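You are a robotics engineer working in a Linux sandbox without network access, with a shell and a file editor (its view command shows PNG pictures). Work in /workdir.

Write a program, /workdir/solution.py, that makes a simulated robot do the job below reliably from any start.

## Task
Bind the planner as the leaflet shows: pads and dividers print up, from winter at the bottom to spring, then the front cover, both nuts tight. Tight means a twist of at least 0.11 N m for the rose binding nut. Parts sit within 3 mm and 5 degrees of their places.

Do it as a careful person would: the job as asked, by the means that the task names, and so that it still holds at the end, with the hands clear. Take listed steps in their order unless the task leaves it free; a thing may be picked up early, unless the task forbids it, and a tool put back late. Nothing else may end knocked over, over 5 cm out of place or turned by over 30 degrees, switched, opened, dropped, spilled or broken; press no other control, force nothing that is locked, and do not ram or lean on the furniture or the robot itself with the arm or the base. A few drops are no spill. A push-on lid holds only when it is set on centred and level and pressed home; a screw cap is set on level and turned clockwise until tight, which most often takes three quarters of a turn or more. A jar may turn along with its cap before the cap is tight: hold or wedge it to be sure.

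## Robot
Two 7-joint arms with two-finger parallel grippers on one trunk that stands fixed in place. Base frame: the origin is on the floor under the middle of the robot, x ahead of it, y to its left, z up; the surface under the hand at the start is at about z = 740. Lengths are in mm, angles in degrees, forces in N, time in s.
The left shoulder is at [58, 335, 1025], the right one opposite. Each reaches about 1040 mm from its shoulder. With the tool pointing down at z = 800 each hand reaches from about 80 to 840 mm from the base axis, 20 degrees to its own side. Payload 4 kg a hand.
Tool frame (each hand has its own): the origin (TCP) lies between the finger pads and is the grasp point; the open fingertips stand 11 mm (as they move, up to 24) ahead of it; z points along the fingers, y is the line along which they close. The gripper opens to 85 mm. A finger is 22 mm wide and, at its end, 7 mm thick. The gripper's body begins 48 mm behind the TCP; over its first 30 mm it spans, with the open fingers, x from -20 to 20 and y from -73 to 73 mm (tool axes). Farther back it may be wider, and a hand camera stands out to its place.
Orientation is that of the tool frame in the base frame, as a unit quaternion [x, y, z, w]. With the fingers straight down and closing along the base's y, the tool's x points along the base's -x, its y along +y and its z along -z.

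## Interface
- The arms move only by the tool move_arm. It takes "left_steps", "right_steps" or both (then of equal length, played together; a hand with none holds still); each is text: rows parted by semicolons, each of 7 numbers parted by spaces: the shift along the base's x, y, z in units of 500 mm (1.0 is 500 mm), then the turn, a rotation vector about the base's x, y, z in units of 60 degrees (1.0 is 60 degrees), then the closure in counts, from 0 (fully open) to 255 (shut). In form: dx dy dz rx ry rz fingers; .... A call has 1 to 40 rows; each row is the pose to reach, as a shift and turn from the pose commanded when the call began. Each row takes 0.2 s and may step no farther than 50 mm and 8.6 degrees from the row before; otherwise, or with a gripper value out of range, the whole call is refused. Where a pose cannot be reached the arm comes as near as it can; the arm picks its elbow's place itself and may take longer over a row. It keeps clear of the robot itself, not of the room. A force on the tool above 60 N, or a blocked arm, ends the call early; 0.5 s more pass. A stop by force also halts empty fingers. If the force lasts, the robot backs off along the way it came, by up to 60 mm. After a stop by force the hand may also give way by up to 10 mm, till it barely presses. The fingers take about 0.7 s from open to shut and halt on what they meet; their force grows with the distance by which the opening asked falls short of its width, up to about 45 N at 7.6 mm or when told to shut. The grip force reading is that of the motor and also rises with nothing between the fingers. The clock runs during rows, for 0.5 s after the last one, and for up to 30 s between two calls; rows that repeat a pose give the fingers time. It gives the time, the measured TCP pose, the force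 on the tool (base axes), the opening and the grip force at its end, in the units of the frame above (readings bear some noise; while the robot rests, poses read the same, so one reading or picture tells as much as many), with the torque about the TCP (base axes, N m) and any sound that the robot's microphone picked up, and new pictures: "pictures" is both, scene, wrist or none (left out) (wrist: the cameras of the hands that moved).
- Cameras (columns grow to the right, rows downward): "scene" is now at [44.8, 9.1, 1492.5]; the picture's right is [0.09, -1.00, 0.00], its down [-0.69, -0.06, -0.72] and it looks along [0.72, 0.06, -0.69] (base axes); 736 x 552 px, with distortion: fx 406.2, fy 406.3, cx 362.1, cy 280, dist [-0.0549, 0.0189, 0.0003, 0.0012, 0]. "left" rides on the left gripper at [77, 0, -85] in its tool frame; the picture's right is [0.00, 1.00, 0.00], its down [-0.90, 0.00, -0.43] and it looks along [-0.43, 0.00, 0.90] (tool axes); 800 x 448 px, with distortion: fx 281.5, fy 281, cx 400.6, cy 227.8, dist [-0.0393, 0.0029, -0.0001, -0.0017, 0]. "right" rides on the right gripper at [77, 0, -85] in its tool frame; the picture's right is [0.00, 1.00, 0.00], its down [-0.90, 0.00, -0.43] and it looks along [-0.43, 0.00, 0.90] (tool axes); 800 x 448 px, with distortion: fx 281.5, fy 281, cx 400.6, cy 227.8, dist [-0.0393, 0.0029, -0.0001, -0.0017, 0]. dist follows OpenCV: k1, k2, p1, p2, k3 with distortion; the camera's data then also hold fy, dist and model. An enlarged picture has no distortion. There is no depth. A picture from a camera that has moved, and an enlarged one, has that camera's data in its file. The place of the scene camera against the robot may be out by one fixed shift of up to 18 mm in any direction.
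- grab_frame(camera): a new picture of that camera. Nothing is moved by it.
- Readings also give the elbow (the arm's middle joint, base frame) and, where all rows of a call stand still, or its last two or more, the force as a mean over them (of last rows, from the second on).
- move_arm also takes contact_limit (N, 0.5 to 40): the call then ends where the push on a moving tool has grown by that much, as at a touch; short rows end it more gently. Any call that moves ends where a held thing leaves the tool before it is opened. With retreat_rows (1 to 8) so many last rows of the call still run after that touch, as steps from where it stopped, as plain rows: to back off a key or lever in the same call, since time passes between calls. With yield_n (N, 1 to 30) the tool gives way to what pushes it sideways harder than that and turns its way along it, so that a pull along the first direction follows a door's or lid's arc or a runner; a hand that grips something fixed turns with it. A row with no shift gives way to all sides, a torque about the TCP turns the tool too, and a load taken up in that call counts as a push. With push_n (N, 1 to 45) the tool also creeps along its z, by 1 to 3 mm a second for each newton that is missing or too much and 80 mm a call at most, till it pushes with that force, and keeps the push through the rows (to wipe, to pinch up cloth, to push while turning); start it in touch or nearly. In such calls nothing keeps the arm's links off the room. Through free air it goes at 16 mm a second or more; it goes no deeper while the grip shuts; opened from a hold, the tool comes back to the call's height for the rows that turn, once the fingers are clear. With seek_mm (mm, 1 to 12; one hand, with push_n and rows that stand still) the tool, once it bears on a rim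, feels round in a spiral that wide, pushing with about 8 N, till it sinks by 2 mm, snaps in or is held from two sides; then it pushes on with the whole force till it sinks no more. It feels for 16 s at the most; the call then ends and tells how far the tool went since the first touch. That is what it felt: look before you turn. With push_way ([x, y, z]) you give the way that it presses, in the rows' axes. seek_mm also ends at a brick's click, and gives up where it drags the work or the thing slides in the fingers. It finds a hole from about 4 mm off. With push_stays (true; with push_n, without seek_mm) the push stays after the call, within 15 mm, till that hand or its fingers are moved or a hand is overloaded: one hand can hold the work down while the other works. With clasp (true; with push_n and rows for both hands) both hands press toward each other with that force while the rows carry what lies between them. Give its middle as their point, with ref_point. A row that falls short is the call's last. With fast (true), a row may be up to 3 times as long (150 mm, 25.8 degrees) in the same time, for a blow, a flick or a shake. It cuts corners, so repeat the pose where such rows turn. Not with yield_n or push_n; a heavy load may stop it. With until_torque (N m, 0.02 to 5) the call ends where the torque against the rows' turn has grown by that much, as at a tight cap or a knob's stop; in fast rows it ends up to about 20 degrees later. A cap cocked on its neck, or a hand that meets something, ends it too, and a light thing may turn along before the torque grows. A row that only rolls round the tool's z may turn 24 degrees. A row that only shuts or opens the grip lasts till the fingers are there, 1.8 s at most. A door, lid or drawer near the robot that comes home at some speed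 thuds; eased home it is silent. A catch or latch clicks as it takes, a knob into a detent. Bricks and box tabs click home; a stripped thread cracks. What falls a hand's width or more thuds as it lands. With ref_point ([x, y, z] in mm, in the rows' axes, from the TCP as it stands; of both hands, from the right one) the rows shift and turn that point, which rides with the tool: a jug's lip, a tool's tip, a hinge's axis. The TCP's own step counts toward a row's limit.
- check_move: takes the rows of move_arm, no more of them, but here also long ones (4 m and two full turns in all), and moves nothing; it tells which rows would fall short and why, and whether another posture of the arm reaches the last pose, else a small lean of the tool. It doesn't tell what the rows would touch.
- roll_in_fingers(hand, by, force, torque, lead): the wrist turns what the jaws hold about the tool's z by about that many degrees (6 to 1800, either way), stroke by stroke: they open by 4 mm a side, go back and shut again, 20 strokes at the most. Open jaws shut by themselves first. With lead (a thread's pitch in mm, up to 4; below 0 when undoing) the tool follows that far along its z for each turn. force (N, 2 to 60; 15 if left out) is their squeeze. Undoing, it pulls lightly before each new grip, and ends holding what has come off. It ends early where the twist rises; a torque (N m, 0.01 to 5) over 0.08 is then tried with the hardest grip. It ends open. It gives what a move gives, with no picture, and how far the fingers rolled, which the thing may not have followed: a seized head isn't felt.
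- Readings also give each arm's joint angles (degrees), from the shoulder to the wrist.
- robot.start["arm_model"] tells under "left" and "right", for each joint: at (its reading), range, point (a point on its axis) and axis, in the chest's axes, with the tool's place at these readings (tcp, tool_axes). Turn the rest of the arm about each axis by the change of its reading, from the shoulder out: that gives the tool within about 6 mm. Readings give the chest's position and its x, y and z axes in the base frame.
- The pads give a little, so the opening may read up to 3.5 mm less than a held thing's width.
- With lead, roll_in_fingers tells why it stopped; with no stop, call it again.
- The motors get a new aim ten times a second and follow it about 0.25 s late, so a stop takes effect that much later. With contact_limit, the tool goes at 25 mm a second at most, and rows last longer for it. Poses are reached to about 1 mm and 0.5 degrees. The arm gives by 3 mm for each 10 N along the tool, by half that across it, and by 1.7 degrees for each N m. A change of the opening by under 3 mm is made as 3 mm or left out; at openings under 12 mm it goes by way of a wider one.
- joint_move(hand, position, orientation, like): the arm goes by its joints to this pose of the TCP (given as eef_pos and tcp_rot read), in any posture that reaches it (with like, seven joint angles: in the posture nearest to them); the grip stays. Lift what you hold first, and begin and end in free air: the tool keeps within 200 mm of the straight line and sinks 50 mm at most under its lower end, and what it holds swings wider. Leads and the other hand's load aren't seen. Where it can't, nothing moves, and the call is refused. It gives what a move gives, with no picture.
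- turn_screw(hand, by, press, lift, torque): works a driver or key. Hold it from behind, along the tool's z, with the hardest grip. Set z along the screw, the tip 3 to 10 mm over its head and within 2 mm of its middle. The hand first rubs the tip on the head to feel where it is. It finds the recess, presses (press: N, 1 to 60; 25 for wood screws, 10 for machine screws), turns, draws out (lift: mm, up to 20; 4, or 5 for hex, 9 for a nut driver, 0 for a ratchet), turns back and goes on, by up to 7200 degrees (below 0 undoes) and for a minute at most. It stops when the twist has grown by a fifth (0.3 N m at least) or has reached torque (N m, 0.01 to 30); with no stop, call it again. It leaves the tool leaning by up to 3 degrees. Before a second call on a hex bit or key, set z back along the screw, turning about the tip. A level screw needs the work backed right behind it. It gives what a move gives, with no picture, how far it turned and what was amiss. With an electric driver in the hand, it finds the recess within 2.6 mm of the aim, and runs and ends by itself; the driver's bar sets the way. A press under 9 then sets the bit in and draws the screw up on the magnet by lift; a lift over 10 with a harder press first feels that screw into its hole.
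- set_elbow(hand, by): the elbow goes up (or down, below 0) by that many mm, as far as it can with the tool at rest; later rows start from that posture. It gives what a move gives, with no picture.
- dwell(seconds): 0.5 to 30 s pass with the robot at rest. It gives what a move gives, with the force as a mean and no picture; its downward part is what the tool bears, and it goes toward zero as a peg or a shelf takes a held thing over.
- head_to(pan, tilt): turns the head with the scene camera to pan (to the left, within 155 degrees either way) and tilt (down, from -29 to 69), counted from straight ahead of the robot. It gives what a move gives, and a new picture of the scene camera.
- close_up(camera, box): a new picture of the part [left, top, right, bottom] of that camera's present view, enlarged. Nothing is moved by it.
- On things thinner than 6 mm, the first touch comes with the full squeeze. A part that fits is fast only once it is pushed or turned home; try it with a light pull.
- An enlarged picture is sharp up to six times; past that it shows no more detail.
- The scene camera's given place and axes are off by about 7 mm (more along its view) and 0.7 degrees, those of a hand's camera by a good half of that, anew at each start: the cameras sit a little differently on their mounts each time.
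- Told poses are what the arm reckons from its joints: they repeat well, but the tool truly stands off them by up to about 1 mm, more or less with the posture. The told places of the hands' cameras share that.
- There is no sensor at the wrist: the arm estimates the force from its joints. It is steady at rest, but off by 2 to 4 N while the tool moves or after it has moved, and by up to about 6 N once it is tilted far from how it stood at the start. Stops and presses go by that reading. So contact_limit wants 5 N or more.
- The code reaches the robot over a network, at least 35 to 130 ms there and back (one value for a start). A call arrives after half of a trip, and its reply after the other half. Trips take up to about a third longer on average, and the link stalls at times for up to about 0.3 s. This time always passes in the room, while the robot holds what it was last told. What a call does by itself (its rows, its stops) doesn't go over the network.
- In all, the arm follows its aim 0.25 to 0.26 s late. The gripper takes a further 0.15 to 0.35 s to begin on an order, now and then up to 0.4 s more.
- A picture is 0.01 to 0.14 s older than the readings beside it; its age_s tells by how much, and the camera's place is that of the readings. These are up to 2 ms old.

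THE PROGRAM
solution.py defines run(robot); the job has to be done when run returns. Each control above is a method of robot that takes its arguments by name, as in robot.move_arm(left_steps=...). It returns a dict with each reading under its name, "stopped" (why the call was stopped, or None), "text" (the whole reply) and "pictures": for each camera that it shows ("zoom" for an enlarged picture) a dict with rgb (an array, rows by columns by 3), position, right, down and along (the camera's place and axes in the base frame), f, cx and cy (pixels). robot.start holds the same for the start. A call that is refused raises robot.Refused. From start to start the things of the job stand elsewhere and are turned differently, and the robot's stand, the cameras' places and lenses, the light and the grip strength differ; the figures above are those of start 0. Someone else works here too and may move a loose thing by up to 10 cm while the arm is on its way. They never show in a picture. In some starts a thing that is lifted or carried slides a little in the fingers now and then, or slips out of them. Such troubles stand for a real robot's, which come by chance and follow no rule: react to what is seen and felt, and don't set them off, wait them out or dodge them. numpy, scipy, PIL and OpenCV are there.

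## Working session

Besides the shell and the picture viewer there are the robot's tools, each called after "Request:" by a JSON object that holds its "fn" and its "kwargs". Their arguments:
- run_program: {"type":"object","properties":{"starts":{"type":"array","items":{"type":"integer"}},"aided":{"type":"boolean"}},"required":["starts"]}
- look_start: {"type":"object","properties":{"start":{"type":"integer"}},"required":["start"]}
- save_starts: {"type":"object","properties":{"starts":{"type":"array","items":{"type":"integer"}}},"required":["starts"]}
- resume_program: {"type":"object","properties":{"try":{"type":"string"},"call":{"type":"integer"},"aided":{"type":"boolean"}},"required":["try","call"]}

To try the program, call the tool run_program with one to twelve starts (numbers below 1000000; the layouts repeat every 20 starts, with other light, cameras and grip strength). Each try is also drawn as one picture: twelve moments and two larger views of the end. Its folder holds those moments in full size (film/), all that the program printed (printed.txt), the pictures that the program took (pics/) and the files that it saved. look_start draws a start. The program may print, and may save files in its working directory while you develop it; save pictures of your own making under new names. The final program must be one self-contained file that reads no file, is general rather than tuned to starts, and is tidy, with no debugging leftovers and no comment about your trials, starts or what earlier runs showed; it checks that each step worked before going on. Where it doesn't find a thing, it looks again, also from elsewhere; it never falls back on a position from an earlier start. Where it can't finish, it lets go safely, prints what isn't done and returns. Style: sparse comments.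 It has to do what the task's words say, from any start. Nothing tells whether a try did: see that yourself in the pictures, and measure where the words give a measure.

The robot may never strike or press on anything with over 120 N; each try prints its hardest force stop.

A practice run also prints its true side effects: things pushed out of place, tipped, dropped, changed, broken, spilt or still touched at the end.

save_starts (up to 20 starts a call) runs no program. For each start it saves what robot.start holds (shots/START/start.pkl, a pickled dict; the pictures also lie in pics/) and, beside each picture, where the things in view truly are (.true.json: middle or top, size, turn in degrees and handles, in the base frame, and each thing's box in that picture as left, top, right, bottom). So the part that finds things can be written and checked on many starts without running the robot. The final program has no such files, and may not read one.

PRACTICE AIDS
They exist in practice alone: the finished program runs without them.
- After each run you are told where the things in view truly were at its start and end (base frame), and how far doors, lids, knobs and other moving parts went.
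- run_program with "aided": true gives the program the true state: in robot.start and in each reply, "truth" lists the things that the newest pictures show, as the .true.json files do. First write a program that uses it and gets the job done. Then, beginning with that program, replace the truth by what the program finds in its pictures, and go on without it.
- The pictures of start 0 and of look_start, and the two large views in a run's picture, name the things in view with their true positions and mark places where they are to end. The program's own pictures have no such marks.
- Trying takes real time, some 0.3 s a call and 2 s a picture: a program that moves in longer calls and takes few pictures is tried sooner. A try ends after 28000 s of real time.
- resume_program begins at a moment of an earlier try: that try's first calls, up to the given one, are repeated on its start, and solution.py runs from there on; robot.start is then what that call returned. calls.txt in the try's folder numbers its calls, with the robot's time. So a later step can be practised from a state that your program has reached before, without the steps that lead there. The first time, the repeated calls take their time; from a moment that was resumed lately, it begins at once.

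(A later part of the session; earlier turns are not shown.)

```bash
cd /workdir; sed -n 1,560p dev/sol.py
```

```text
"""Binds the season planner: nine sheets onto the two posts, then both nuts."""
from collections import namedtuple
from contextlib import suppress
from itertools import permutations, product

import cv2
import numpy as np
from scipy.optimize import least_squares, linear_sum_assignment
from scipy.spatial.distance import cdist
from scipy.spatial.transform import Rotation

X, Y, Z = np.eye(3)

# Sizes in mm, heights in the base frame.
TABLE = 740.0
JIG_TOP, POST_TOP, SLOT_FLOOR = TABLE + 38, TABLE + 77, TABLE + 8
BACK_COVER = np.array([113.0, 158.0])
POST_AHEAD, POST_GAP, HOLE, TAB, SLOT_PITCH = 41.5, 80.0, 3.9, 14.0, 40.0
NUT_RADIUS, NUT_FACE, NUT_HEIGHT, THREAD_PITCH = 11.5, 10.52, 12.0, 1.0

Sheet = namedtuple("Sheet", "name colour length depth thick")
SEASONS = {"winter": "blue", "autumn": "orange", "summer": "yellow", "spring": "green"}
PADS = [Sheet(season + " pad", colour, 150, 105, 5) for season, colour in SEASONS.items()]
DIVIDERS = [Sheet(season + " divider", colour, 150, 105, 2) for season, colour in SEASONS.items()]
FRONT_COVER = Sheet("front cover", "pink", 158, 113, 3)
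ORDER = [sheet for pair in zip(PADS, DIVIDERS) for sheet in pair] + [FRONT_COVER]

# Colour: hue, its full and its last tolerance, least and full chroma.
COLOURS = {
    "orange": (24, 8, 16, 0.1, 0.45), "yellow": (56, 16, 26, 0.1, 0.4), "green": (130, 25, 55, 0.04, 0.2),
    "blue": (218, 15, 40, 0.12, 0.36), "pink": (338, 15, 35, 0.1, 0.35), "gold": (41, 10, 20, 0.15, 0.4),
    "rose": (17, 10, 20, 0.03, 0.14),
}
TABLE_TINT = np.array([0.83, 1.0, 1.2])

# The hand, in tool axes.
CAMERA = np.array([77.0, 0.0, -85.0])
WRIST, FINGERTIP, FINGER_HALF = 309.5, 23.7, 11.0
REACH = 710.0
SHUT, AJAR, LOOSE = 0.0, 26.0, 34.0
ELBOW_UP = [7, 45, 0, 70, 0, 70, -7]


class Retry(Exception):
    """A step did not work and may be tried again."""


class Stuck(Exception):
    """The job cannot be finished."""


# ---------------------------------------------------------------- geometry

def unit(v):
    return np.asarray(v, float) / np.linalg.norm(v)


def turn(axis, degrees):
    return Rotation.from_rotvec(unit(axis) * degrees, degrees=True).as_matrix()


def turn_between(start, end):
    return Rotation.from_matrix(end @ start.T).as_rotvec(degrees=True)


def heading(degrees):
    return turn(Z, degrees) @ X


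def bearing(v):
    return np.degrees(np.arctan2(v[1], v[0]))


def level(v):
    return v * (1, 1, 0)


def frame(z, y):
    return np.column_stack([np.cross(y, z), y, z])


def leaning(lean, yaw=0.0):
    """Tool pointing down, tipped forward by `lean`, with its camera on the far side."""
    return turn(Z, yaw) @ turn(Y, -lean) @ frame(-Z, -Y)


def twist(axes):
    """Bearing of the hand's camera once the tool is swung straight down."""
    return bearing(Rotation.align_vectors([-Z], [axes[:, 2]])[0].apply(axes[:, 0]))


def wrapped(degrees):
    return (degrees + 180) % 360 - 180


Box = namedtuple("Box", "centre axes half")


def block(centre, yaw, half_x, half_y, top):
    """A box that stands on the table."""
    return Box(np.r_[centre[:2], TABLE], turn(Z, yaw), np.array([half_x, half_y, top - TABLE]))


def distances(points, boxes):
    """How far each point is from the nearest box; below zero inside."""
    least = np.full(points.shape[:-1], np.inf)
    for box in boxes:
        gaps = np.abs((points - box.centre) @ box.axes) - box.half
        least = np.minimum(least, np.linalg.norm(np.maximum(gaps, 0), axis=-1) + np.minimum(gaps.max(-1), 0))
    return least


def clearance(points, boxes):
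    return distances(points, boxes).min()


def plane(origin, a, b, half_a, half_b, step):
    """Grid of points, rows along a and columns along b."""
    rows, cols = (np.arange(-round(h / step), round(h / step) + 1) * step for h in (half_a, half_b))
    return origin + rows[:, None, None] * a + cols[None, :, None] * b


def outline(sheet, grow=0.0, count=8):
    """Points round the sheet in its own frame (x along the long edges), and their outward normals."""
    half = np.array([sheet.length, sheet.depth, 0]) / 2
    steps = (np.arange(count) + 0.5) / count * 2 - 1
    spots = [(sign * side + share * along, sign * side)
             for side, along in ((X, Y), (Y, X)) for sign in (-1, 1) for share in steps]
    points, normals = np.array(spots).transpose(1, 0, 2)
    return points * (half + grow), normals


def ramp(values, low, high):
    return np.clip((values - low) / (high - low), 0, 1)


def peak(score):
    return np.unravel_index(np.argmax(score), score.shape)


def disc(radius, step, inner=-1.0):
    span = np.arange(-np.ceil(radius / step), np.ceil(radius / step) + 1) * step
    r = np.hypot(span[:, None], span)
    mask = ((r <= radius) & (r >= inner)).astype(np.float32)
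    return mask / mask.sum()


# ---------------------------------------------------------------- pictures

class Eye:
    """Corrections for one camera: its mount (shift and turn in camera axes) and its colour gains."""

    def __init__(self):
        self.mount, self.gain = np.zeros(6), np.ones(3, np.float32)

    def balance(self, view):
        grid = plane(np.array([700, 0, TABLE]), X, Y, 160, 450, 4)
        seen = view.sample(cv2.GaussianBlur(view.raw, (0, 0), 2), grid)[view.sees(grid)]
        seen = seen[(seen.min(1) > 0.12) & (seen.max(1) < 0.95)]
        tints = np.log(seen / seen[:, 1:2] / TABLE_TINT)[:, ::2]
        counts, reds, blues = np.histogram2d(*tints.T, 60, [[-0.6, 0.6]] * 2)
        row, col = peak(cv2.GaussianBlur(counts, (0, 0), 1.5))
        gain = np.exp(-np.array([reds[row] + 0.01, 0, blues[col] + 0.01]))
        self.gain = (gain / gain.mean()).astype(np.float32)


class View:
    """A picture with its camera."""

    def __init__(self, picture, eye):
        self.eye = eye
        self.raw = np.asarray(picture["rgb"], np.float32) / 255
        self.size = np.array(self.raw.shape[1::-1])
        self.told_at = np.array(picture["position"], float)
        axes = np.array([picture[key] for key in ("right", "down", "along")], float).T
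        self.told_axes = Rotation.from_matrix(axes).as_matrix()
        self.focal = np.array([picture["f"], picture.get("fy") or picture["f"]], float)
        self.centre = np.array([picture["cx"], picture["cy"]], float)
        self.dist = np.zeros(5) if picture.get("dist") is None else np.array(picture["dist"], float)

    @property
    def at(self):
        return self.told_at + self.told_axes @ self.eye.mount[:3]

    @property
    def axes(self):
        return self.told_axes @ Rotation.from_rotvec(self.eye.mount[3:], degrees=True).as_matrix()

    def rgb(self, blur=0.7):
        return cv2.GaussianBlur(self.raw * self.eye.gain, (0, 0), blur)

    def project(self, points):
        d = (np.asarray(points, float) - self.at) @ self.axes
        x, y = (np.clip(d[..., i] / np.maximum(d[..., 2], 1), -2, 2) for i in (0, 1))
        k1, k2, p1, p2, k3 = self.dist
        r = x * x + y * y
        g = 1 + r * (k1 + r * (k2 + r * k3))
        bent = [x * g + 2 * p1 * x * y + p2 * (r + 2 * x * x), y * g + p1 * (r + 2 * y * y) + 2 * p2 * x * y]
        return self.centre + self.focal * np.stack(bent, -1)

    def sees(self, points, margin=2):
        uv = self.project(points)
        return np.all((uv > margin) & (uv < self.size - 1 - margin), axis=-1)

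    def sample(self, image, points):
        """The image at a rows x columns array of points."""
        uv = self.project(points).astype(np.float32)
        return cv2.remap(image, uv[..., 0], uv[..., 1], cv2.INTER_LINEAR)

    def likeness(self, colour):
        hue, saturation, value = cv2.split(cv2.cvtColor(self.rgb(), cv2.COLOR_RGB2HSV))
        middle, near, far, least, full = COLOURS[colour]
        like = ramp(np.abs(wrapped(hue - middle)), far, near) * ramp(saturation * value, least, full)
        return like.astype(np.float32)

    def paleness(self):
        """How much lighter than the table round it each pixel is, unless it is strongly coloured."""
        rgb = self.rgb() + 1e-3
        table = ramp(np.abs(np.log(rgb / rgb[..., 1:2] / TABLE_TINT)).max(2), 0.15, 0.08) + 1e-3
        light, weight = (cv2.blur(layer, (241, 241)) for layer in (table * rgb[..., 1], table))
        return ramp(rgb[..., 1] * weight / light, 1.04, 1.18) * ramp(np.ptp(rgb, axis=2), 0.5, 0.35)

    def rescaled(self, points, factor):
        """The points moved along their lines of sight."""
        return self.at + (points - self.at) * factor


def find_jig(views):
    """Middle and yaw of the pink back cover, or None."""
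    grid = plane(np.array([720, 0, JIG_TOP]), X, Y, 300, 450, 2)
    best, found = 0.7, None
    for view in views:
        pink = (view.sample(view.likeness("pink"), grid) > 0.5).astype(np.uint8)
        pink = cv2.morphologyEx(pink, cv2.MORPH_OPEN, np.ones((5, 5), np.uint8))
        for outline in cv2.findContours(pink, cv2.RETR_EXTERNAL, cv2.CHAIN_APPROX_NONE)[0]:
            (col, row), size, angle = cv2.minAreaRect(outline)
            size = 2 * np.array(size) + 2
            fit = 4 * cv2.contourArea(outline) / size.prod() - np.abs(np.sort(size) / BACK_COVER - 1).sum()
            if fit > best:
                yaw = -angle + (90 if size[0] < size[1] else 0)
                best, found = fit, (grid[0, 0] + 2 * (row * X + col * Y), (yaw + 90) % 180 - 90)
    return found


def cover_rim(view, centre, yaw):
    """Points on the back cover's outline as the view sees it, and their outward normals."""
    spots = []
    for sign in (-1, 1):
        spots += [(sign * BACK_COVER[0] / 2, s, 0, sign, 0, 0) for s in np.linspace(-58, 58, 16)]
        spots += [(s, sign * BACK_COVER[1] / 2, 0, 0, sign, 0) for s in np.linspace(-36, 36, 12)]
    points, normals = np.array(spots).reshape(-1, 2, 3).transpose(1, 0, 2) @ turn(Z, yaw).T
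    facing = np.sum((view.at - centre - points) * normals, 1) > 0
    return centre + points - FRONT_COVER.thick * facing[:, None] * Z, normals


def mark_rim(view, centre, yaw, reach):
    """Where the picture shows that outline: which points, their pixels, and mm per pixel across it."""
    rgb = view.rgb(0.5)
    pink = np.minimum(rgb[..., 0], rgb[..., 2] + 0.1) - rgb[..., 1]
    points, normals = cover_rim(view, centre, yaw)
    offsets = np.linspace(-reach, reach, 81)
    rays = points[:, None] + offsets[None, :, None] * normals[:, None]
    profiles = view.sample(pink, rays)
    slopes = cv2.GaussianBlur(np.gradient(profiles, axis=1), (0, 1), 2.5)
    used = (profiles[:, :6].mean(1) > 0.08) & (profiles[:, -6:].mean(1) < 0.03) & view.sees(rays).all(1)
    points = (points + offsets[np.argmin(slopes, 1), None] * normals)[used]
    along = view.project(points + np.cross(Z, normals[used])) - view.project(points)
    return used, view.project(points), along[:, ::-1] * (1, -1) / np.sum(along ** 2, 1, keepdims=True)


def calibrate(views, eyes, centre, yaw):
    """Fits the jig's pose and the cameras' mounts to the back cover's outline; also gives the misfit."""
    prior = state = np.r_[centre, yaw, 0, np.zeros(6 * len(eyes))]
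    spread = np.r_[50, 50, 1, 20, 0.5, np.tile([3, 3, 5, 0.4, 0.4, 0.4], len(eyes))]

    def misfit(values, marks):
        for eye, mount in zip(eyes, values[5:].reshape(-1, 6)):
            eye.mount = mount.copy()
        parts = []
        for view, (used, pixels, across) in zip(views, marks):
            points, normals = cover_rim(view, values[:3], values[3])
            parts.append(np.sum((view.project((points + values[4] * normals)[used]) - pixels) * across, 1))
        return np.r_[np.concatenate(parts) / 2, (values - prior) / spread]

    for reach in (18, 6, 3):
        marks = [mark_rim(view, state[:3], state[3], reach) for view in views]
        state = least_squares(misfit, state, args=(marks,), loss="soft_l1", f_scale=0.3).x
        errors = 2 * np.abs(misfit(state, marks)[:-len(state)])
    enough = np.mean([used.mean() for used, _, _ in marks]) > 0.4
    return np.r_[state[:2], JIG_TOP], state[3], np.median(errors) if enough else np.inf


def edge_scores(views, likes, sheet, centre, yaw, reach, step):
    """How well the top edge of the sheet, standing at each place round `centre`, fits the views."""
    along, across = heading(yaw), heading(yaw + 90)
    origin = np.r_[centre[:2], SLOT_FLOOR + sheet.depth]
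    half, rim = round(sheet.length / 2 / step), round((sheet.length / 2 + 8) / step)
    grid = plane(origin, along, across, (round(reach[0] / step) + rim) * step, reach[1], step)
    rows = np.arange(rim, len(grid) - rim)
    gap = max(2.0, 1.5 * step)
    total = 0
    for view, like in zip(views, likes):
        side = np.clip((view.at - grid[0]) @ across / 3, -1, 1)
        inner = view.sample(like, grid - side[:, None] * across * max(0, sheet.thick - gap) / 2)
        low, high = (view.sample(like, grid + s * across * (sheet.thick + gap) / 2) for s in (-1, 1))
        sums = np.cumsum(inner - (low * (1 + side) + high * (1 - side)) / 2, 0)
        total = total + 2 * (sums[rows + half] - sums[rows - half]) - (sums[rows + rim] - sums[rows - rim])
    return (total / (2 * half * len(views))).astype(np.float32), grid[rows]


def find_slots(views, slots, centre, yaws, reach, step=2.0):
    """Best place for a row of slots, given as offset: sheets it may hold. Score, middle, yaw, single scores."""
    sheets = [sheet for sheet in ORDER if any(sheet in options for options in slots.values())]
    likes = {sheet: [view.likeness(sheet.colour) for view in views] for sheet in sheets}
    margin = round(max(map(abs, slots)) / step)
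    best = (-np.inf,)
    for yaw in yaws:
        maps = {}
        for sheet in sheets:
            score, places = edge_scores(views, likes[sheet], sheet, centre, yaw, (reach, reach + margin * step), step)
            maps[sheet] = (score + cv2.dilate(score, np.ones((1, 3), np.uint8))) / 2
        cols = np.arange(margin, places.shape[1] - margin)
        each = {(u, sheet): maps[sheet][:, cols + round(u / step)] for u in slots for sheet in slots[u]}
        total = np.mean([np.max([each[u, sheet] for sheet in slots[u]], 0) for u in slots], 0)
        row, col = peak(total)
        if total[row, col] > best[0]:
            best = total[row, col], places[row, cols[col]], yaw, {key: s[row, col] for key, s in each.items()}
    return best


def find_edge(view, sheet, centre, yaw):
    """One standing sheet near that place: score, middle of its top edge, yaw."""
    likes = [view.likeness(sheet.colour)]
    best = (-np.inf,)
    for trial in yaw + np.arange(-5, 5.1, 0.5):
        score, places = edge_scores([view], likes, sheet, centre, trial, (20, 14), 0.5)
        if score.max() > best[0]:
            best = score.max(), places[peak(score)], trial
    return best


def fit_rim(view, centre, a, b, radii):
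    """Circle where the plain colour at radii[0] ends on the way to radii[-1]: middle, radius, share found."""
    angles = np.linspace(0, 2 * np.pi, 48, endpoint=False)
    spokes = np.column_stack([np.cos(angles), np.sin(angles)])
    smooth = view.rgb(1.0)
    for _ in range(2):
        profiles = view.sample(smooth, centre + (spokes @ [a, b])[:, None] * radii[None, :, None])
        slope = np.linalg.norm(np.gradient(profiles, axis=1), axis=2)
        crest = (slope >= np.roll(slope, 1, 1)) & (slope >= np.roll(slope, -1, 1))
        crest &= slope > np.maximum(0.3 * slope.max(1, keepdims=True), 0.2 * np.median(slope.max(1)))
        found = radii[np.argmax(crest, 1)]
        fit = least_squares(lambda c, rim: np.linalg.norm(rim - c[:2], axis=1) - c[2], [0, 0, np.median(found)],
                            args=(spokes * found[:, None],), loss="cauchy", f_scale=0.15)
        centre = centre + fit.x[:2] @ [a, b]
    return centre, fit.x[2], np.mean(np.abs(fit.fun) < 0.3)


def find_holes(view, middle, a, b):
    """The two punched holes near `middle` in the plane of a and b, in the order of b, or None."""
    step = 0.5
    grid = plane(middle, a, b, 34, 76, step)
    flat = cv2.GaussianBlur(view.sample(view.rgb(), grid), (0, 0), 0.8)
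    slope = np.sqrt(sum(np.sum(np.gradient(flat, axis=k) ** 2, 2) for k in (0, 1)))
    slope = np.tanh(slope / (4 * np.median(slope) + 0.02)).astype(np.float32)
    score = cv2.filter2D(slope, -1, disc(HOLE + 0.5, step, HOLE - 0.5)) - cv2.filter2D(slope, -1, disc(8, step, 6))
    score *= view.sees(grid, 20)
    spots = np.argwhere((score == cv2.dilate(score, np.ones((9, 9), np.uint8))) & (score > 0.2))
    best, found = 0.35, None
    for one, two in permutations(spots, 2):
        rows, cols = step * (two - one)
        if cols > 2 * abs(rows) and abs(np.hypot(rows, cols) - POST_GAP) < 4:
            between = np.linspace(one, two, 60)[8:-8].round().astype(int)
            merit = min(score[tuple(one)], score[tuple(two)]) - slope[tuple(between.T)].mean()
            if merit > best:
                best, found = merit, (grid[tuple(one)], grid[tuple(two)])
    if found is None:
        return None
    holes = np.array([fit_rim(view, hole, a, b, np.linspace(6, 2, 41))[0] for hole in found])
    return view.rescaled(holes, POST_GAP / np.linalg.norm(holes[1] - holes[0]))


def find_tip(view, guess):
    """Middle of a post's gold tip near `guess`, or None."""
    step, below = 0.1, 2.0
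    grid = plane(guess - below * Z, X, Y, 9, 9, step)
    gold = view.sample(view.likeness("gold"), grid)
    ring = disc(4.2, step, 3.2)
    span = (np.arange(len(ring)) - len(ring) // 2) * step
    away = unit(level(guess - view.at))
    ring *= span[:, None] * away[0] + span * away[1] > -1.5
    score = cv2.filter2D(gold, -1, disc(2.9, step)) - cv2.filter2D(gold, -1, ring / ring.sum())
    return grid[peak(score)] + below * Z if score.max() > 0.5 else None


def sheet_rise(view, sheet, middle, a, b):
    """How far the sheet's face lies above the plane through its holes' `middle`, told by its width."""
    offsets = np.linspace(-8, 8, 65)
    width = sheet.length + 0.5
    for sign in (-1, 1):
        points = middle + np.linspace(-8, 3, 12)[:, None] * a + sign * sheet.length / 2 * b
        profile = view.sample(view.rgb(), points[:, None] + sign * offsets[None, :, None] * b).mean(0)
        unlike = np.linalg.norm(profile - profile[:8].mean(0), axis=1)
        width += offsets[np.argmax(unlike > max(0.06, 0.35 * unlike[:52].max()))]
    return (view.at[2] - middle[2]) * (1 - sheet.length / width)


def shows_print(view, middle, a, b):
    face = view.sample(view.rgb(), plane(middle - 38 * a, a, b, 20, 50, 1))
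    margin = np.median(view.sample(view.rgb(), plane(middle, a, b, 3, 25, 1)), (0, 1))
    return np.mean(np.linalg.norm(face - margin, axis=2) > 0.22) > 0.08


def find_table_edge(views, jig):
    """The x at which the table ends in front of the jig."""
    grid = plane(np.r_[jig[0] - 240, jig[1], TABLE], X, Y, 110, 160, 1)
    steps = [np.median(np.gradient(view.sample(view.rgb(), grid), axis=0), 1) for view in views]
    return grid[np.argmax(np.median(np.linalg.norm(steps, axis=2), 0)), 0, 0]


def find_stray(views, sheet, low, high, ignored, solid, strictness):
    """The sheet lying or leaning any way with its middle between `low` and `high`: score, middle, axes.

    Colour on the `ignored` boxes does not count, and the sheet cannot lie inside the `solid` ones.
    """
    maps = []
    for view in views:
        colour, rgb, pale = view.likeness(sheet.colour), view.rgb(), view.paleness()
        if sheet.colour != "blue":
            colour = colour ** 0.5
        elif sheet in PADS:
            colour = np.maximum(ramp(colour, 0.6, 1), pale * ramp(rgb[..., 2] - rgb[..., :2].max(2), -0.1, 0))
        for box in ignored:
            corners = box.centre + np.array(list(product((-1, 1), (-1, 1), (0, 1)))) * (box.half + 3) @ box.axes.T
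            cv2.fillConvexPoly(colour, cv2.convexHull(view.project(corners).astype(np.int32)), 0)
        white = np.maximum(pale, ramp(rgb.min(2), 0.3, 0.5) * ramp(np.ptp(rgb, axis=2), 0.2, 0.12))
        face = np.maximum(colour, 0.8 * white * (sheet not in DIVIDERS))
        maps.append(np.dstack([colour, face, rgb[..., ::2]]).astype(np.float32))
    body = plane(np.zeros(3), X, Y, 48, 24, 24).reshape(-1, 3)

    def rate(middles, turns, blurred, width):
        inner, outer, axes = outline(sheet, -width)[0], outline(sheet, 1.3 * width)[0], turns.as_matrix()
        points = middles[:, None] + np.r_[inner, outer, body] @ axes.transpose(0, 2, 1)
        marks, weights = [], []
        for view, image in zip(views, blurred):
            rim, beyond, face = np.split(view.sample(image, points), [len(inner), 2 * len(inner)], 1)
            step = ramp(np.abs(rim - beyond)[..., 2:].sum(2), 0.03, 0.25)
            marks.append(np.mean(rim[..., 0] * (0.5 + step) - beyond[..., 0], 1) * face[..., 1].mean(1) ** strictness)
            sight = middles - view.at
            facing = np.abs(np.sum(sight * axes[..., 2], 1)) / np.linalg.norm(sight, axis=1)
            weights.append(np.minimum(facing, 0.4) * view.sees(middles, 30))
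        sunk = np.maximum(TABLE - 3 - points[:, :len(inner), 2], 0).mean(1)
        sunk += np.maximum(-3 - distances(points[:, -len(body):], solid), 0).mean(1)
        outside = np.any((middles < low) | (middles > high), 1)
        return np.sum(np.multiply(marks, weights), 0) / (np.sum(weights, 0) + 0.4) - sunk / 50 - outside

    rng = np.random.default_rng(0)
    shares = rng.random((30000, 6))
    angles = np.column_stack([180 * shares[:, 3], 90 * shares[:, 4] ** 2, 90 * (shares[:, 5] > 0.7)])
    angles[::2, 1] *= -1
    turns = Rotation.from_euler("ZXZ", angles, degrees=True)
    middles = low + (high - low) * shares[:, :3] ** (1, 1, 5)
    middles[:, 2] += np.abs(turns.as_matrix()[:, 2, :2]) @ (sheet.length / 2, sheet.depth / 2)
    for keep, width, rounds in ((500, 12, 30), (150, 6, 50), (40, 3, 100), (10, 2, 150)):
        blurred = [cv2.GaussianBlur(image, (0, 0), width / 3) for image in maps]
        scores = rate(middles, turns, blurred, width)
        best = np.argsort(-scores)[:keep]
        middles, turns, scores = middles[best], turns[best], scores[best]
        for _ in range(rounds):
            steps = rng.normal(0, width, (keep, 6)) * rng.uniform(0.1, 1.2, (keep, 1))
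            trials = middles + steps[:, :3], Rotation.from_rotvec(steps[:, 3:], degrees=True) * turns
            marks = rate(*trials, blurred, width)
            better = (marks > scores)[:, None]
            middles, scores = np.where(better, trials[0], middles), np.maximum(marks, scores)
            turns = Rotation.from_quat(np.where(better, trials[1].as_quat(), turns.as_quat()))
    best = np.argmax(scores)
    return scores[best], middles[best], turns[best].as_matrix()


def find_nuts(views, floor):
    """Nut-sized rose spots resting at that height, as (score, place), the best first."""
    step = 1.5
    grid = plane(np.array([700, 0, floor + 8]), X, Y, 240, 480, step)
    scores, seen = [], []
    for view in views:
        rose = view.sample(view.likeness("rose"), grid)
        score = cv2.filter2D(rose, -1, disc(10, step)) - 1.5 * cv2.filter2D(rose, -1, disc(23, step, 17))
        seen.append(view.sees(grid, 8))
        scores.append(np.maximum(score, 0) * seen[-1])
    score = cv2.GaussianBlur(np.sum(scores, 0) / np.maximum(np.sum(seen, 0), 1), (0, 0), 1)
    spots = np.argwhere((score == cv2.dilate(score, np.ones((17, 17), np.uint8))) & (score > 0.4))
    return sorted(((score[tuple(s)], grid[tuple(s)] - 8 * Z) for s in spots), key=lambda spot: -spot[0])


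def find_nut_face(view, guess, reach):
    """Middle of a nut's round upper face near `guess`, or None."""
    step = 0.25
    rim = round(13 / step)
    grid = plane(guess, X, Y, reach + 13, reach + 13, step)
    flat = cv2.GaussianBlur(view.sample(view.rgb(), grid), (0, 0), 1.3)
    slope = np.sqrt(sum(np.sum(np.gradient(flat, axis=k) ** 2, 2) for k in (0, 1)))
    slope = np.minimum(slope / 0.02, 1).astype(np.float32)
    rose = view.sample(view.likeness("rose"), grid)
    score = cv2.filter2D(slope, -1, disc(12, step, 10)) + cv2.filter2D(rose - slope, -1, disc(8.5, step, 4.5))
    score = score[rim:-rim, rim:-rim]
    centre, radius, share = fit_rim(view, grid[rim:-rim, rim:-rim][peak(score)], X, Y, np.linspace(7.5, 13, 111))
    if score.max() < 0.9 or share < 0.55 or not 9 < radius < 12.5:
        return None
    return view.rescaled(centre, NUT_FACE / radius)


def shows_bore(view, middle, a, b):
    """Whether the nut's face in the plane of a and b is the one with the threaded hole."""
    grid = plane(middle, a, b, 8, 8, 0.25)
    light, r = view.sample(view.rgb(), grid).sum(2), np.linalg.norm(grid - middle, axis=2)
    return np.percentile(light[r < 3.5], 25) < 0.65 * np.median(light[(r > 5) & (r < 8)])


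def find_nut_on_edge(view, guess):
    """Middle and axis of a nut that stands on its rim near `guess`, or None."""
    step = 0.25
    grid = plane(guess, X, Y, 26, 26, step)
    rgb = view.sample(view.rgb(), grid)
    warm = cv2.morphologyEx((rgb[..., 0] > 1.1 * rgb[..., 2]).astype(np.uint8), cv2.MORPH_CLOSE, np.ones((7, 7)))
    for outline in cv2.findContours(warm, cv2.RETR_EXTERNAL, cv2.CHAIN_APPROX_NONE)[0]:
        (col, row), size, angle = cv2.minAreaRect(outline)
        if 10 < min(size) * step < 18 and 19 < max(size) * step < 27:
            return grid[0, 0] + step * (row * X + col * Y), heading(-angle + (90 if size[0] < size[1] else 0))
    return None


# ---------------------------------------------------------------- arms

class Arm:
    """One arm with its hand and camera. Poses are (place, axes) of the tool in the base frame."""

    def __init__(self, robot, name):
        self.robot, self.name = robot, name
        self.side = 1 if name == "left" else -1
        self.shoulder = np.array([58, 335 * self.side, 1025.0])
        self.home = np.array([590, 280 * self.side, 1010.0])
        self.reply, self.opening = robot.start, 85.0
        self.commanded = self.at, self.axes
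        self.eye = Eye()
        self.lens = View(robot.start["pictures"][name], self.eye)
        self.lens_at = self.axes.T @ (self.lens.told_at - self.at)
        self.lens_axes = self.axes.T @ self.lens.told_axes

    def read(self, key):
        return np.array(self.reply[self.name + "_" + key], float)

    @property
    def at(self):
        return self.read("eef_pos")

    @property
    def axes(self):
        return Rotation.from_quat(self.read("tcp_rot")).as_matrix()

    @property
```

```bash
cd /workdir; sed -n 560,1100p dev/sol.py
```

```text
    @property
    def width(self):
        return float(self.read("gripper_width"))

    @property
    def loaded(self):
        return self.opening == SHUT and self.width > 1

    @property
    def parked(self):
        return np.linalg.norm(self.at - self.home) < 12

    def reaches(self, at, axes):
        return 330 < np.linalg.norm(at - WRIST * axes[:, 2] - self.shoulder) < REACH

    def drawn_in(self, at, axes, yaw):
        """The place, moved back against that bearing as far as the reach needs."""
        places = [at - pull * heading(yaw) for pull in range(0, 150, 10)]
        return next((p for p in places if np.linalg.norm(p - WRIST * axes[:, 2] - self.shoulder) < REACH), places[-1])

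    def overreach(self, y):
        """How far that y lies in the room that the other hand needs for waiting."""
        return max(0, -self.side * y - 110)

    def facing(self, point):
        return bearing(point - self.shoulder)

    def hanging(self, at, yaw, least=0):
        """Tool axes pointing down with the camera toward `yaw`, tipped outward as far as the reach needs."""
        for lean in range(least, 45, 2):
            axes = turn(heading(self.facing(at) + 90), -lean) @ leaning(0, yaw)
            if self.reaches(at, axes):
                break
        return axes

    def steps(self, rows, at, axes):
        text = []
        for place, turned, opening in rows:
            numbers = np.r_[(place - at) / 500, turn_between(axes, turned) / 60]
            text.append(" ".join("%.6f" % v for v in numbers) + " %d" % round(255 * (1 - opening / 85)))
        return {self.name + "_steps": ";".join(text)}

    def can_follow(self, poses):
        rows = self.path(poses, 150, 30)
        try:
            return "fall short" not in self.robot.check_move(**self.steps(rows, self.at, self.axes))["text"]
        except self.robot.Refused:
            return False

    def play(self, rows, braced=False, **options):
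        """Runs rows of (place, axes, opening); gives the reason for a stop, or None.

        A hand that is braced on something fixed stands off its commanded pose, so its rows count from that.
        """
        at, axes = self.commanded if braced else (self.at, self.axes)
        for first in range(0, len(rows), 40):
            part = rows[first:first + 40]
            self.reply = self.robot.move_arm(**self.steps(part, at, axes), **options)
            at, axes, self.opening = part[-1]
            if self.reply["stopped"]:
                at, axes = self.at, self.axes
                break
        self.commanded = at, axes
        return self.reply["stopped"]

    def path(self, poses, step, swing=8.3):
        at, axes, rows = self.at, self.axes, []
        for place, turned in poses:
            spin = turn_between(axes, turned)
            count = int(np.ceil(max(np.linalg.norm(place - at) / step, np.linalg.norm(spin) / swing, 1)))
            for share in np.arange(1, count + 1) / count:
                between = Rotation.from_rotvec(spin * share, degrees=True).as_matrix() @ axes
                rows.append((at + (place - at) * share, between, self.opening))
            at, axes = place, turned
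        return rows

    def go(self, *poses, step=40, settle=0):
        """Moves through the poses in free air."""
        for route in (poses, poses[-1:]):
            rows = self.path(route, step)
            stopped = self.play(rows + rows[-1:] * settle)
            if stopped:
                break
            if np.linalg.norm(self.at - poses[-1][0]) < 5:
                return
        if stopped or np.linalg.norm(self.at - poses[-1][0]) > 12:
            raise Retry("the %s hand did not arrive (%s)" % (self.name, stopped or "out of reach"))

    def steer(self, *poses):
        """Moves through the poses in short stages, and brings the elbow back whenever it swings outward."""
        for pose in poses:
            for at, axes, _ in self.path([pose], 75, 24):
                self.tuck_elbow()
                self.go((at, axes), step=27)

    def tuck_elbow(self):
        if self.side * (self.read("elbow") - self.shoulder)[1] > 15:
            self.raise_elbow()

    def shift(self, by, **options):
        self.go((self.at + by, self.axes), **options)

    def feel(self, at, axes, limit=8, step=5):
        """Moves slowly toward a pose; tells whether something stopped the hand."""
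        return bool(self.play(self.path([(at, axes)], step), contact_limit=limit))

    def grip(self, opening):
        self.play([(self.at, self.axes, opening)])

    def park(self):
        """Goes to the waiting place at its own side, with the elbow up."""
        axes = leaning(0)
        for attempt in range(2):
            try:
                self.reply = self.robot.joint_move(hand=self.name, position=self.home.tolist(), like=ELBOW_UP,
                                                   orientation=Rotation.from_matrix(axes).as_quat().tolist())
                break
            except self.robot.Refused:
                self.steer((self.home, axes))
        if not self.parked:
            raise Retry("the %s hand did not reach its waiting place" % self.name)

    def raise_elbow(self):
        with suppress(self.robot.Refused):
            self.reply = self.robot.set_elbow(hand=self.name, by=300)

    def aim(self, camera_at, axes):
        """Brings the camera to that place, with the fingers out of its way."""
        self.opening = 85.0
        self.go((camera_at - axes @ CAMERA, axes), settle=2)

    def look(self):
        return View(self.robot.grab_frame(camera=self.name)["pictures"][self.name], self.eye)

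    def zoom(self, point, half_width):
        lens = self.lens
        lens.told_at, lens.told_axes = self.at + self.axes @ self.lens_at, self.axes @ self.lens_axes
        half = half_width * lens.focal[0] / ((point - lens.at) @ lens.axes[:, 2]) * lens.size / lens.size[0]
        half = np.minimum(half, lens.size / 2)
        middle = np.clip(lens.project(point), half, lens.size - half)
        box = np.r_[np.maximum(middle - half, 0), np.minimum(middle + half, lens.size)]
        return View(self.robot.close_up(camera=self.name, box=box.tolist())["pictures"]["zoom"], self.eye)


def hand_points(opening):
    """Points on the outside of the hand and wrist, in tool axes."""
    inner = opening / 2
    layers = [(FINGERTIP, 11, inner, inner + 7), (14, 11, inner, inner + 13), (0, 11, inner, inner + 13),
              (-14, 14, inner, inner + 18), (-30, 20, 0, min(inner + 34, 70)), (-48, 20, 0, 68), (-78, 38, 0, 68)]
    layers += [(z, 45, 0, 45) for z in range(-110, -311, -40)]
    points = [(x, sign * y, z) for z, half, low, high in layers for x in np.linspace(-half, half, 5)
              for y in np.linspace(low, high, 4) for sign in (-1, 1)]
    points += [(x, y, z) for x, z in ((-60, -75), (-60, -100), (60, -72), (92, -75)) for y in (-30, 0, 30)]
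    return np.array(points)


def sheet_box(sheet, middle, axes):
    return Box(middle, axes, np.array([sheet.length, sheet.depth, sheet.thick]) / 2)


def face_grip(sheet, way, side):
    """The grip on the middle of an edge that points along `way`, in the sheet's own frame."""
    return -way * (np.array([sheet.length, sheet.depth, 0]) / 2 + 3), frame(way, side * Z)


def holding(sheet_pose, tool_pose):
    """A sheet's hold: the middle of its holes and its axes in the tool frame."""
    (middle, axes), (at, tool) = sheet_pose, tool_pose
    return tool.T @ (middle + POST_AHEAD * axes[:, 1] - at), tool.T @ axes


def lies_flat(middle, axes):
    return middle[2] < TABLE + 3 and axes[2, 2] > 0.9999


def ready_to_thread(arm, sheet, hold):
    usual = holding((np.zeros(3), np.eye(3)), face_grip(sheet, Y, arm.side))
    return np.linalg.norm(hold[0] - usual[0]) < 9 and np.linalg.norm(turn_between(hold[1], usual[1])) < 5


def nut_grip(foot, lean, yaw, back=2.5):
    """Pose that takes a nut by its rim: the fingers' near corners just clear its floor, `back` behind its axis."""
    axes = leaning(lean, yaw)
    corner = foot - back * heading(yaw) + (1.5 + max(0, -2 * FINGER_HALF * axes[2, 0])) * Z
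    return corner + FINGER_HALF * axes[:, 0] - FINGERTIP * axes[:, 2], axes


class Rack:
    """A rack of standing sheets, served by the arm on its side."""

    def __init__(self, arm, sheets, centre, yaw):
        self.arm, self.centre, self.yaw = arm, centre, yaw
        self.slots = sheets
        self.half_length = SLOT_PITCH * len(sheets) / 2 + 8

    def place_of(self, sheet):
        return np.r_[self.centre[:2], SLOT_FLOOR + sheet.depth] + self.slots[sheet] * heading(self.yaw + 90)

    def sheet_axes(self):
        """The sheets stand holes down, with their print toward the jig."""
        return frame(-self.arm.side * heading(self.yaw + 90), -Z)

    def boxes(self):
        along, across, foot = heading(self.yaw), heading(self.yaw + 90), np.r_[self.centre[:2], 0]
        rails = [block(foot + s * 56 * along, self.yaw, 12, self.half_length, TABLE + 35) for s in (-1, 1)]
        ends = [block(foot + s * (self.half_length - 8) * across, self.yaw, 68, 10, TABLE + 64) for s in (-1, 1)]
        return rails + ends

    def box_of(self, sheet):
        top = self.place_of(sheet) + TAB * (sheet in DIVIDERS) * Z
        return block(top, self.yaw, sheet.length / 2, 4, top[2])


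Nut = namedtuple("Nut", "foot bore")
# The closing fingers turn the sheet by `swing` about `pivot`.
Grip = namedtuple("Grip", "arm at tool opening pivot swing")


# ---------------------------------------------------------------- the job

class Job:
    def __init__(self, robot):
        self.robot = robot
        self.arms = [Arm(robot, "left"), Arm(robot, "right")]
        self.jig, self.jig_yaw, self.edge = None, 0.0, None
        self.racks, self.tips, self.loose_nuts = [], {}, []
        self.lifted, self.bound, self.capped, self.tight = {}, [], {}, []
        self.tab_pressed, self.strays = False, {}
        self.rng = np.random.default_rng(0)

    @property
    def stack_top(self):
        return JIG_TOP + sum(sheet.thick for sheet in self.bound)

    @property
    def to_do(self):
        nuts = [arm.name + " nut" for arm in self.arms if arm not in self.tight]
        return [sheet.name for sheet in ORDER if sheet not in self.bound] + nuts

    def work(self):
        self.persist(self.survey)
        for count in range(3 * len(ORDER)):
            self.persist(self.bind, ORDER[len(self.bound)])
            if self.bound == ORDER:
                break
        else:
            raise Stuck("the sheets do not stay on the posts")
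        for arm in self.arms:
            self.persist(self.fit_nut, arm, tries=12)
            self.tight.append(arm)

    def persist(self, step, *args, tries=6):
        for attempt in range(tries):
            try:
                return step(*args)
            except (Retry, self.robot.Refused) as trouble:
                reason = str(trouble)
                print("Trying again:", reason)
                self.clear_hands()
        raise Stuck(reason)

    def other(self, arm):
        return self.arms[arm is self.arms[0]]

    def post(self, side):
        return self.jig + turn(Z, self.jig_yaw) @ (POST_AHEAD, side * POST_GAP / 2, POST_TOP - JIG_TOP)

    def front(self, height):
        """The place above the middle of the free table between its edge and the jig."""
        return np.r_[self.jig[0] - 157, self.jig[1], height]

    def jig_boxes(self):
        layers = (12, 114, TABLE + 10), (70, 93, JIG_TOP), (58, 80, self.stack_top)
        return [block(self.jig, self.jig_yaw, *layer) for layer in layers]

    def tab_box(self):
        return block(self.jig - 58 * heading(self.jig_yaw), self.jig_yaw, 9, 75, self.stack_top)

    def on_stack(self, middle):
        return np.all(np.abs((middle - self.jig) @ turn(Z, self.jig_yaw))[:2] < (58, 75))

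    def obstacles(self):
        """The jig, its posts, the racks and the sheets that still stand in them."""
        boxes = self.jig_boxes()
        boxes += [block(self.post(side), 0, 11, 11, max(POST_TOP, self.stack_top + NUT_HEIGHT)) for side in (-1, 1)]
        for rack in self.racks:
            boxes += rack.boxes() + [rack.box_of(sheet) for sheet in rack.slots if sheet not in self.lifted]
        return boxes

    def clear_hands(self):
        """Sets down what the hands hold and parks them, the higher one first."""
        for arm in sorted(self.arms, key=lambda a: -a.at[2]):
            for step in (Arm.tuck_elbow, self.let_go, self.withdraw,
                         Arm.raise_elbow, self.let_go, self.withdraw, Arm.park):
                try:
                    step(arm)
                except (Retry, self.robot.Refused) as trouble:
                    print("While clearing the hands:", trouble)
                if arm.parked and not arm.loaded:
                    break
            else:
                raise Stuck("the %s hand does not come clear" % arm.name)

    def let_go(self, arm):
        if not arm.loaded:
            if arm.axes[2, 2] > -0.5:
                arm.shift(-40 * arm.axes[:, 2], step=10)
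            return
        if arm.width < 8:
            spot = self.front(995)
            across = arm.facing(spot) + (90 if twist(arm.axes) > arm.facing(spot) else -90)
            arm.steer((np.r_[arm.at[:2], 995], arm.axes), (spot, arm.hanging(spot, across, 20)))
        arm.feel(np.r_[arm.at[:2], TABLE + 20], arm.axes, limit=6)
        arm.grip(arm.width + 9)
        arm.shift(-45 * arm.axes[:, 2], step=10)

    def withdraw(self, arm):
        if arm.at[2] < 955:
            out = arm.facing(arm.at)
            x, y, _ = arm.at - 50 * heading(out) * (arm.at[0] > 680)
            above = arm.drawn_in(np.array([x, y + arm.side * arm.overreach(y), 960]), arm.axes, out)
            arm.go((arm.at + 25 * Z, arm.axes), (above, arm.axes))
        arm.park()

    # ------------------------------------------------------------ finding things

    def overview(self, arm, y, x=610):
        arm.aim(np.array([x, y, 1120.0]), leaning(28))
        return arm.look()

    def watch_posts(self, arm):
        arm.aim(np.r_[min(self.post(0)[0] - 5, 810), self.jig[1], 1045], leaning(28))

    def survey(self):
        """Finds the jig, calibrates the hand cameras on it, and reads the racks."""
        for arm in self.arms:
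            arm.park()
        views = {arm: [self.overview(arm, 150 * arm.side)] for arm in self.arms}
        for arm in self.arms:
            arm.eye.mount = np.zeros(6)
            arm.eye.balance(views[arm][0])
        found = find_jig(sum(views.values(), []))
        for arm in self.arms:
            found = found or find_jig([self.overview(arm, 300 * arm.side, 660)])
        if not found:
            raise Retry("the jig was not found")
        self.jig, self.jig_yaw = found
        for arm in self.arms:
            views[arm] += [self.overview(arm, self.jig[1] + arm.side * out, 630) for out in (260, 380)]
        outlines, close = [views[arm][0] for arm in self.arms], {}
        for arm in self.arms:
            for swing in (-45, 45):
                yaw = arm.facing(self.jig) + swing * arm.side
                arm.aim(self.jig - 104 * heading(yaw) + 245 * Z, leaning(35, yaw))
                outlines.append(arm.zoom(self.jig, 160))
            self.watch_posts(arm)
            outlines.append(arm.zoom(self.jig, 130))
            close[arm] = arm.zoom(self.post(0), 65)
            self.withdraw(arm)
        self.jig, self.jig_yaw, misfit = calibrate(outlines, [arm.eye for arm in self.arms], *found)
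        if misfit > 0.8:
            raise Retry("the views of the jig disagree")
        for arm in self.arms:
            tips = [find_tip(close[arm], self.post(side)) for side in (-1, 1)]
            if any(tip is None for tip in tips) or abs(np.linalg.norm(tips[1] - tips[0]) - POST_GAP) > 2:
                raise Retry("the posts were not found")
            self.tips[arm] = close[arm].rescaled(np.array(tips), POST_GAP / np.linalg.norm(tips[1] - tips[0]))
        self.edge = find_table_edge(sum(views.values(), []), self.jig)
        self.racks = self.read_racks(views, self.arms) or self.read_racks(views, self.arms[::-1])
        if not self.racks:
            raise Retry("the racks were not found")

    def read_racks(self, views, arms):
        racks = []
        for arm, sheets in zip(arms, (DIVIDERS + [FRONT_COVER], PADS)):
            offsets = (np.arange(len(sheets)) - (len(sheets) - 1) / 2) * SLOT_PITCH
            near = np.array([700, self.jig[1] + 280 * arm.side])
            _, centre, yaw, each = find_slots(views[arm], dict.fromkeys(offsets, sheets), near,
                                              np.arange(-51, 52, 3), 160)
            scores = np.array([[each[offset, sheet] for offset in offsets] for sheet in sheets])
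            rows, cols = linear_sum_assignment(-scores)
            if scores[rows, cols].mean() < 0.18 or scores[rows, cols].min() < 0.04:
                return None
            racks.append(Rack(arm, dict(zip(sheets, offsets[cols])), centre, yaw))
        return racks

    def refind_rack(self, rack):
        """Looks for a rack that is not where it was, by the sheets still in it."""
        arm = rack.arm
        self.withdraw(arm)
        views = [self.overview(arm, rack.centre[1] + arm.side * out, 630) for out in (-120, 0, 70)]
        slots = {offset: [sheet] for sheet, offset in rack.slots.items() if sheet not in self.bound}
        score, centre, yaw, _ = find_slots(views, slots, rack.centre, rack.yaw + np.arange(-36, 37, 3), 130)
        if score > 0.15:
            rack.centre, rack.yaw = centre, yaw

    # ------------------------------------------------------------ sheets

    def rack_of(self, sheet):
        return next(rack for rack in self.racks if sheet in rack.slots)

    def bind(self, sheet):
        rack = self.rack_of(sheet)
        if sheet in self.bound:
            return
        if sheet not in self.lifted or self.in_slot(rack, sheet):
            self.place_sheet(sheet, rack.arm, self.pick_sheet(rack, sheet))
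        else:
            self.recover_sheet(sheet)

    def place_sheet(self, sheet, arm, hold):
        self.carry_sheet(sheet, arm, hold)
        self.thread_sheet(sheet, arm, hold)
        self.bound.append(sheet)
        self.withdraw(self.other(arm))
        self.withdraw(arm)

    def in_slot(self, rack, sheet):
        arm, top = rack.arm, rack.place_of(sheet)
        arm.aim(np.r_[(top - 50 * heading(rack.yaw))[:2], 1100], leaning(28, rack.yaw))
        score, seen, _ = find_edge(arm.zoom(top, 190), sheet, top, rack.yaw)
        if score > 0.7 * self.lifted[sheet] and abs((seen - top) @ heading(rack.yaw + 90)) < 6:
            return True
        self.withdraw(arm)
        return False

    def edge_grip(self, arm, top, yaw):
        for lean in range(25):
            axes = leaning(lean, yaw)
            if arm.reaches(top + 50 * Z - 3 * axes[:, 2], axes):
                break
        return top - 3 * axes[:, 2], axes

    def pick_sheet(self, rack, sheet):
        """Lifts the sheet from its slot; gives its holes' middle and its axes in the tool frame."""
        arm = rack.arm
        top, yaw = rack.place_of(sheet), rack.yaw
        for attempt in range(6):
            at, axes = self.edge_grip(arm, top, yaw)
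            arm.opening = 85.0
            arm.go((at + 48 * Z, axes), settle=2)
            score, seen, seen_yaw = find_edge(arm.look(), sheet, top, yaw)
            if score < 0.35:
                self.refind_rack(rack)
                top, yaw = rack.place_of(sheet), rack.yaw
                continue
            steady = abs((seen - top) @ heading(yaw + 90)) < 4 and abs(seen_yaw - yaw) < 3
            top, yaw = seen, seen_yaw
            if steady:
                break
        else:
            self.lifted[sheet] = 0.7
            raise Retry("the %s was not found in its rack" % sheet.name)
        rack.yaw = yaw
        rack.centre = top - rack.slots[sheet] * heading(yaw + 90)
        at, axes = self.edge_grip(arm, top, yaw)
        arm.opening = AJAR
        arm.go((at + 48 * Z, axes), settle=3)
        if arm.feel(at, axes):
            raise Retry("the fingers met something above the %s" % sheet.name)
        score, seen, _ = find_edge(arm.look(), sheet, top, yaw)
        if score < 0.2 or abs((seen - top) @ heading(yaw + 90)) > 3:
            raise Retry("the %s is not between the fingers" % sheet.name)
        self.lifted[sheet] = score
        self.pinch(arm, sheet)
        hold = holding((top - sheet.depth / 2 * Z, rack.sheet_axes()), (arm.at, arm.axes))
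        above = arm.drawn_in(arm.at + 138 * Z, arm.axes, yaw)
        arm.shift(36 * Z, step=12)
        self.check_hold(arm, sheet.thick, sheet.name)
        arm.go((above, arm.axes), step=30)
        self.check_hold(arm, sheet.thick, sheet.name)
        return hold

    def pinch(self, arm, sheet):
        arm.grip(SHUT)
        if not self.holds(arm, sheet.thick):
            arm.grip(AJAR)
            raise Retry("the fingers did not close on the %s" % sheet.name)

    @staticmethod
    def holds(arm, size):
        return max(0.8, size - 3.5) < arm.width < size + 2

    def check_hold(self, arm, size, name):
        if arm.width < max(0.8, size - 3.5):
            raise Retry("the %s slipped from the fingers" % name)

    def tilt(self, sheet):
        """Axes of a sheet on its way down the posts: the near edge is high, to make room for a finger."""
        return turn(Z, self.jig_yaw) @ turn(Y, 9 if sheet.thick > 3 else 11) @ frame(Z, X)

    def sheet_pose(self, sheet, hold, holes):
        axes = self.tilt(sheet) @ hold[1].T
        return holes - axes @ hold[0], axes

    def carry_sheet(self, sheet, arm, hold):
        """Takes the sheet low over the free table, swings it level in the arm's own plane and up to the posts."""
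        low = self.front(922)
        out, high = arm.facing(low), np.r_[low[:2], max(arm.at[2], low[2])]
        start, across = twist(arm.axes), out + 90 * arm.side
        stations = (high, start, 0), (low, start, 6), (low, (start + across) / 2, 12), (low, across, 14)
        arm.go(*((at, arm.hanging(at, yaw, lean)) for at, yaw, lean in stations), step=30)
        self.check_hold(arm, sheet.thick, sheet.name)
        poses = []
        for pitch, reach in ((27, 640), (54, 670), (80, 700)):
            at = low + max(0, reach - np.linalg.norm(level(low - arm.shoulder))) * heading(out)
            poses.append((at, turn(heading(out + 90), -pitch) @ leaning(0, across)))
        final = self.sheet_pose(sheet, hold, self.post(0) + 16 * Z)
        arm.go(*poses, (final[0] + 55 * Z, final[1]), final)
        self.check_hold(arm, sheet.thick, sheet.name)

    def thread_sheet(self, sheet, arm, hold):
        """Lines the holes up with the posts under the other hand's camera, lowers the sheet and lets go."""
        watcher = self.other(arm)
        self.watch_posts(watcher)
        tips = self.tips[watcher]
        a, b = self.tilt(sheet)[:, 1], -self.tilt(sheet)[:, 0]
        face = sheet.thick / 2 * Z
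        low = np.r_[tips.mean(0)[:2], max(self.stack_top + (6 if sheet.thick > 3 else 3.5), TABLE + 56)] + face
        for attempt in range(4):
            hold = self.line_up(arm, watcher, sheet, hold)
            arm.feel(*self.sheet_pose(sheet, hold, low), step=3)
            self.check_hold(arm, sheet.thick, sheet.name)
            rise = sheet_rise(watcher.zoom(self.post(0) - 20 * X, 105), sheet, low + face, a, b)
            if -6 < rise < POST_TOP - 1 - (low + face)[2] and arm.at[2] < self.sheet_pose(sheet, hold, low)[0][2] + 4:
                break
            arm.go(self.sheet_pose(sheet, hold, np.r_[low[:2], POST_TOP + 10]), step=8, settle=1)
        else:
            raise Retry("the %s does not go onto the posts" % sheet.name)
        arm.grip(sheet.thick + 9)
        arm.shift(-45 * a, step=8)
        if not self.lies_on_stack(sheet, watcher):
            raise Retry("the %s does not lie on the stack" % sheet.name)

    def lies_on_stack(self, sheet, watcher):
        top = np.r_[self.tips[watcher].mean(0)[:2], self.stack_top + sheet.thick]
        flat = heading(self.jig_yaw), heading(self.jig_yaw + 90)
        view = watcher.zoom(self.post(0) - 20 * X, 105)
        return -5 < sheet_rise(view, sheet, top, *flat) < POST_TOP - 1 - top[2] and shows_print(view, top, *flat)

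    def line_up(self, arm, watcher, sheet, hold):
```

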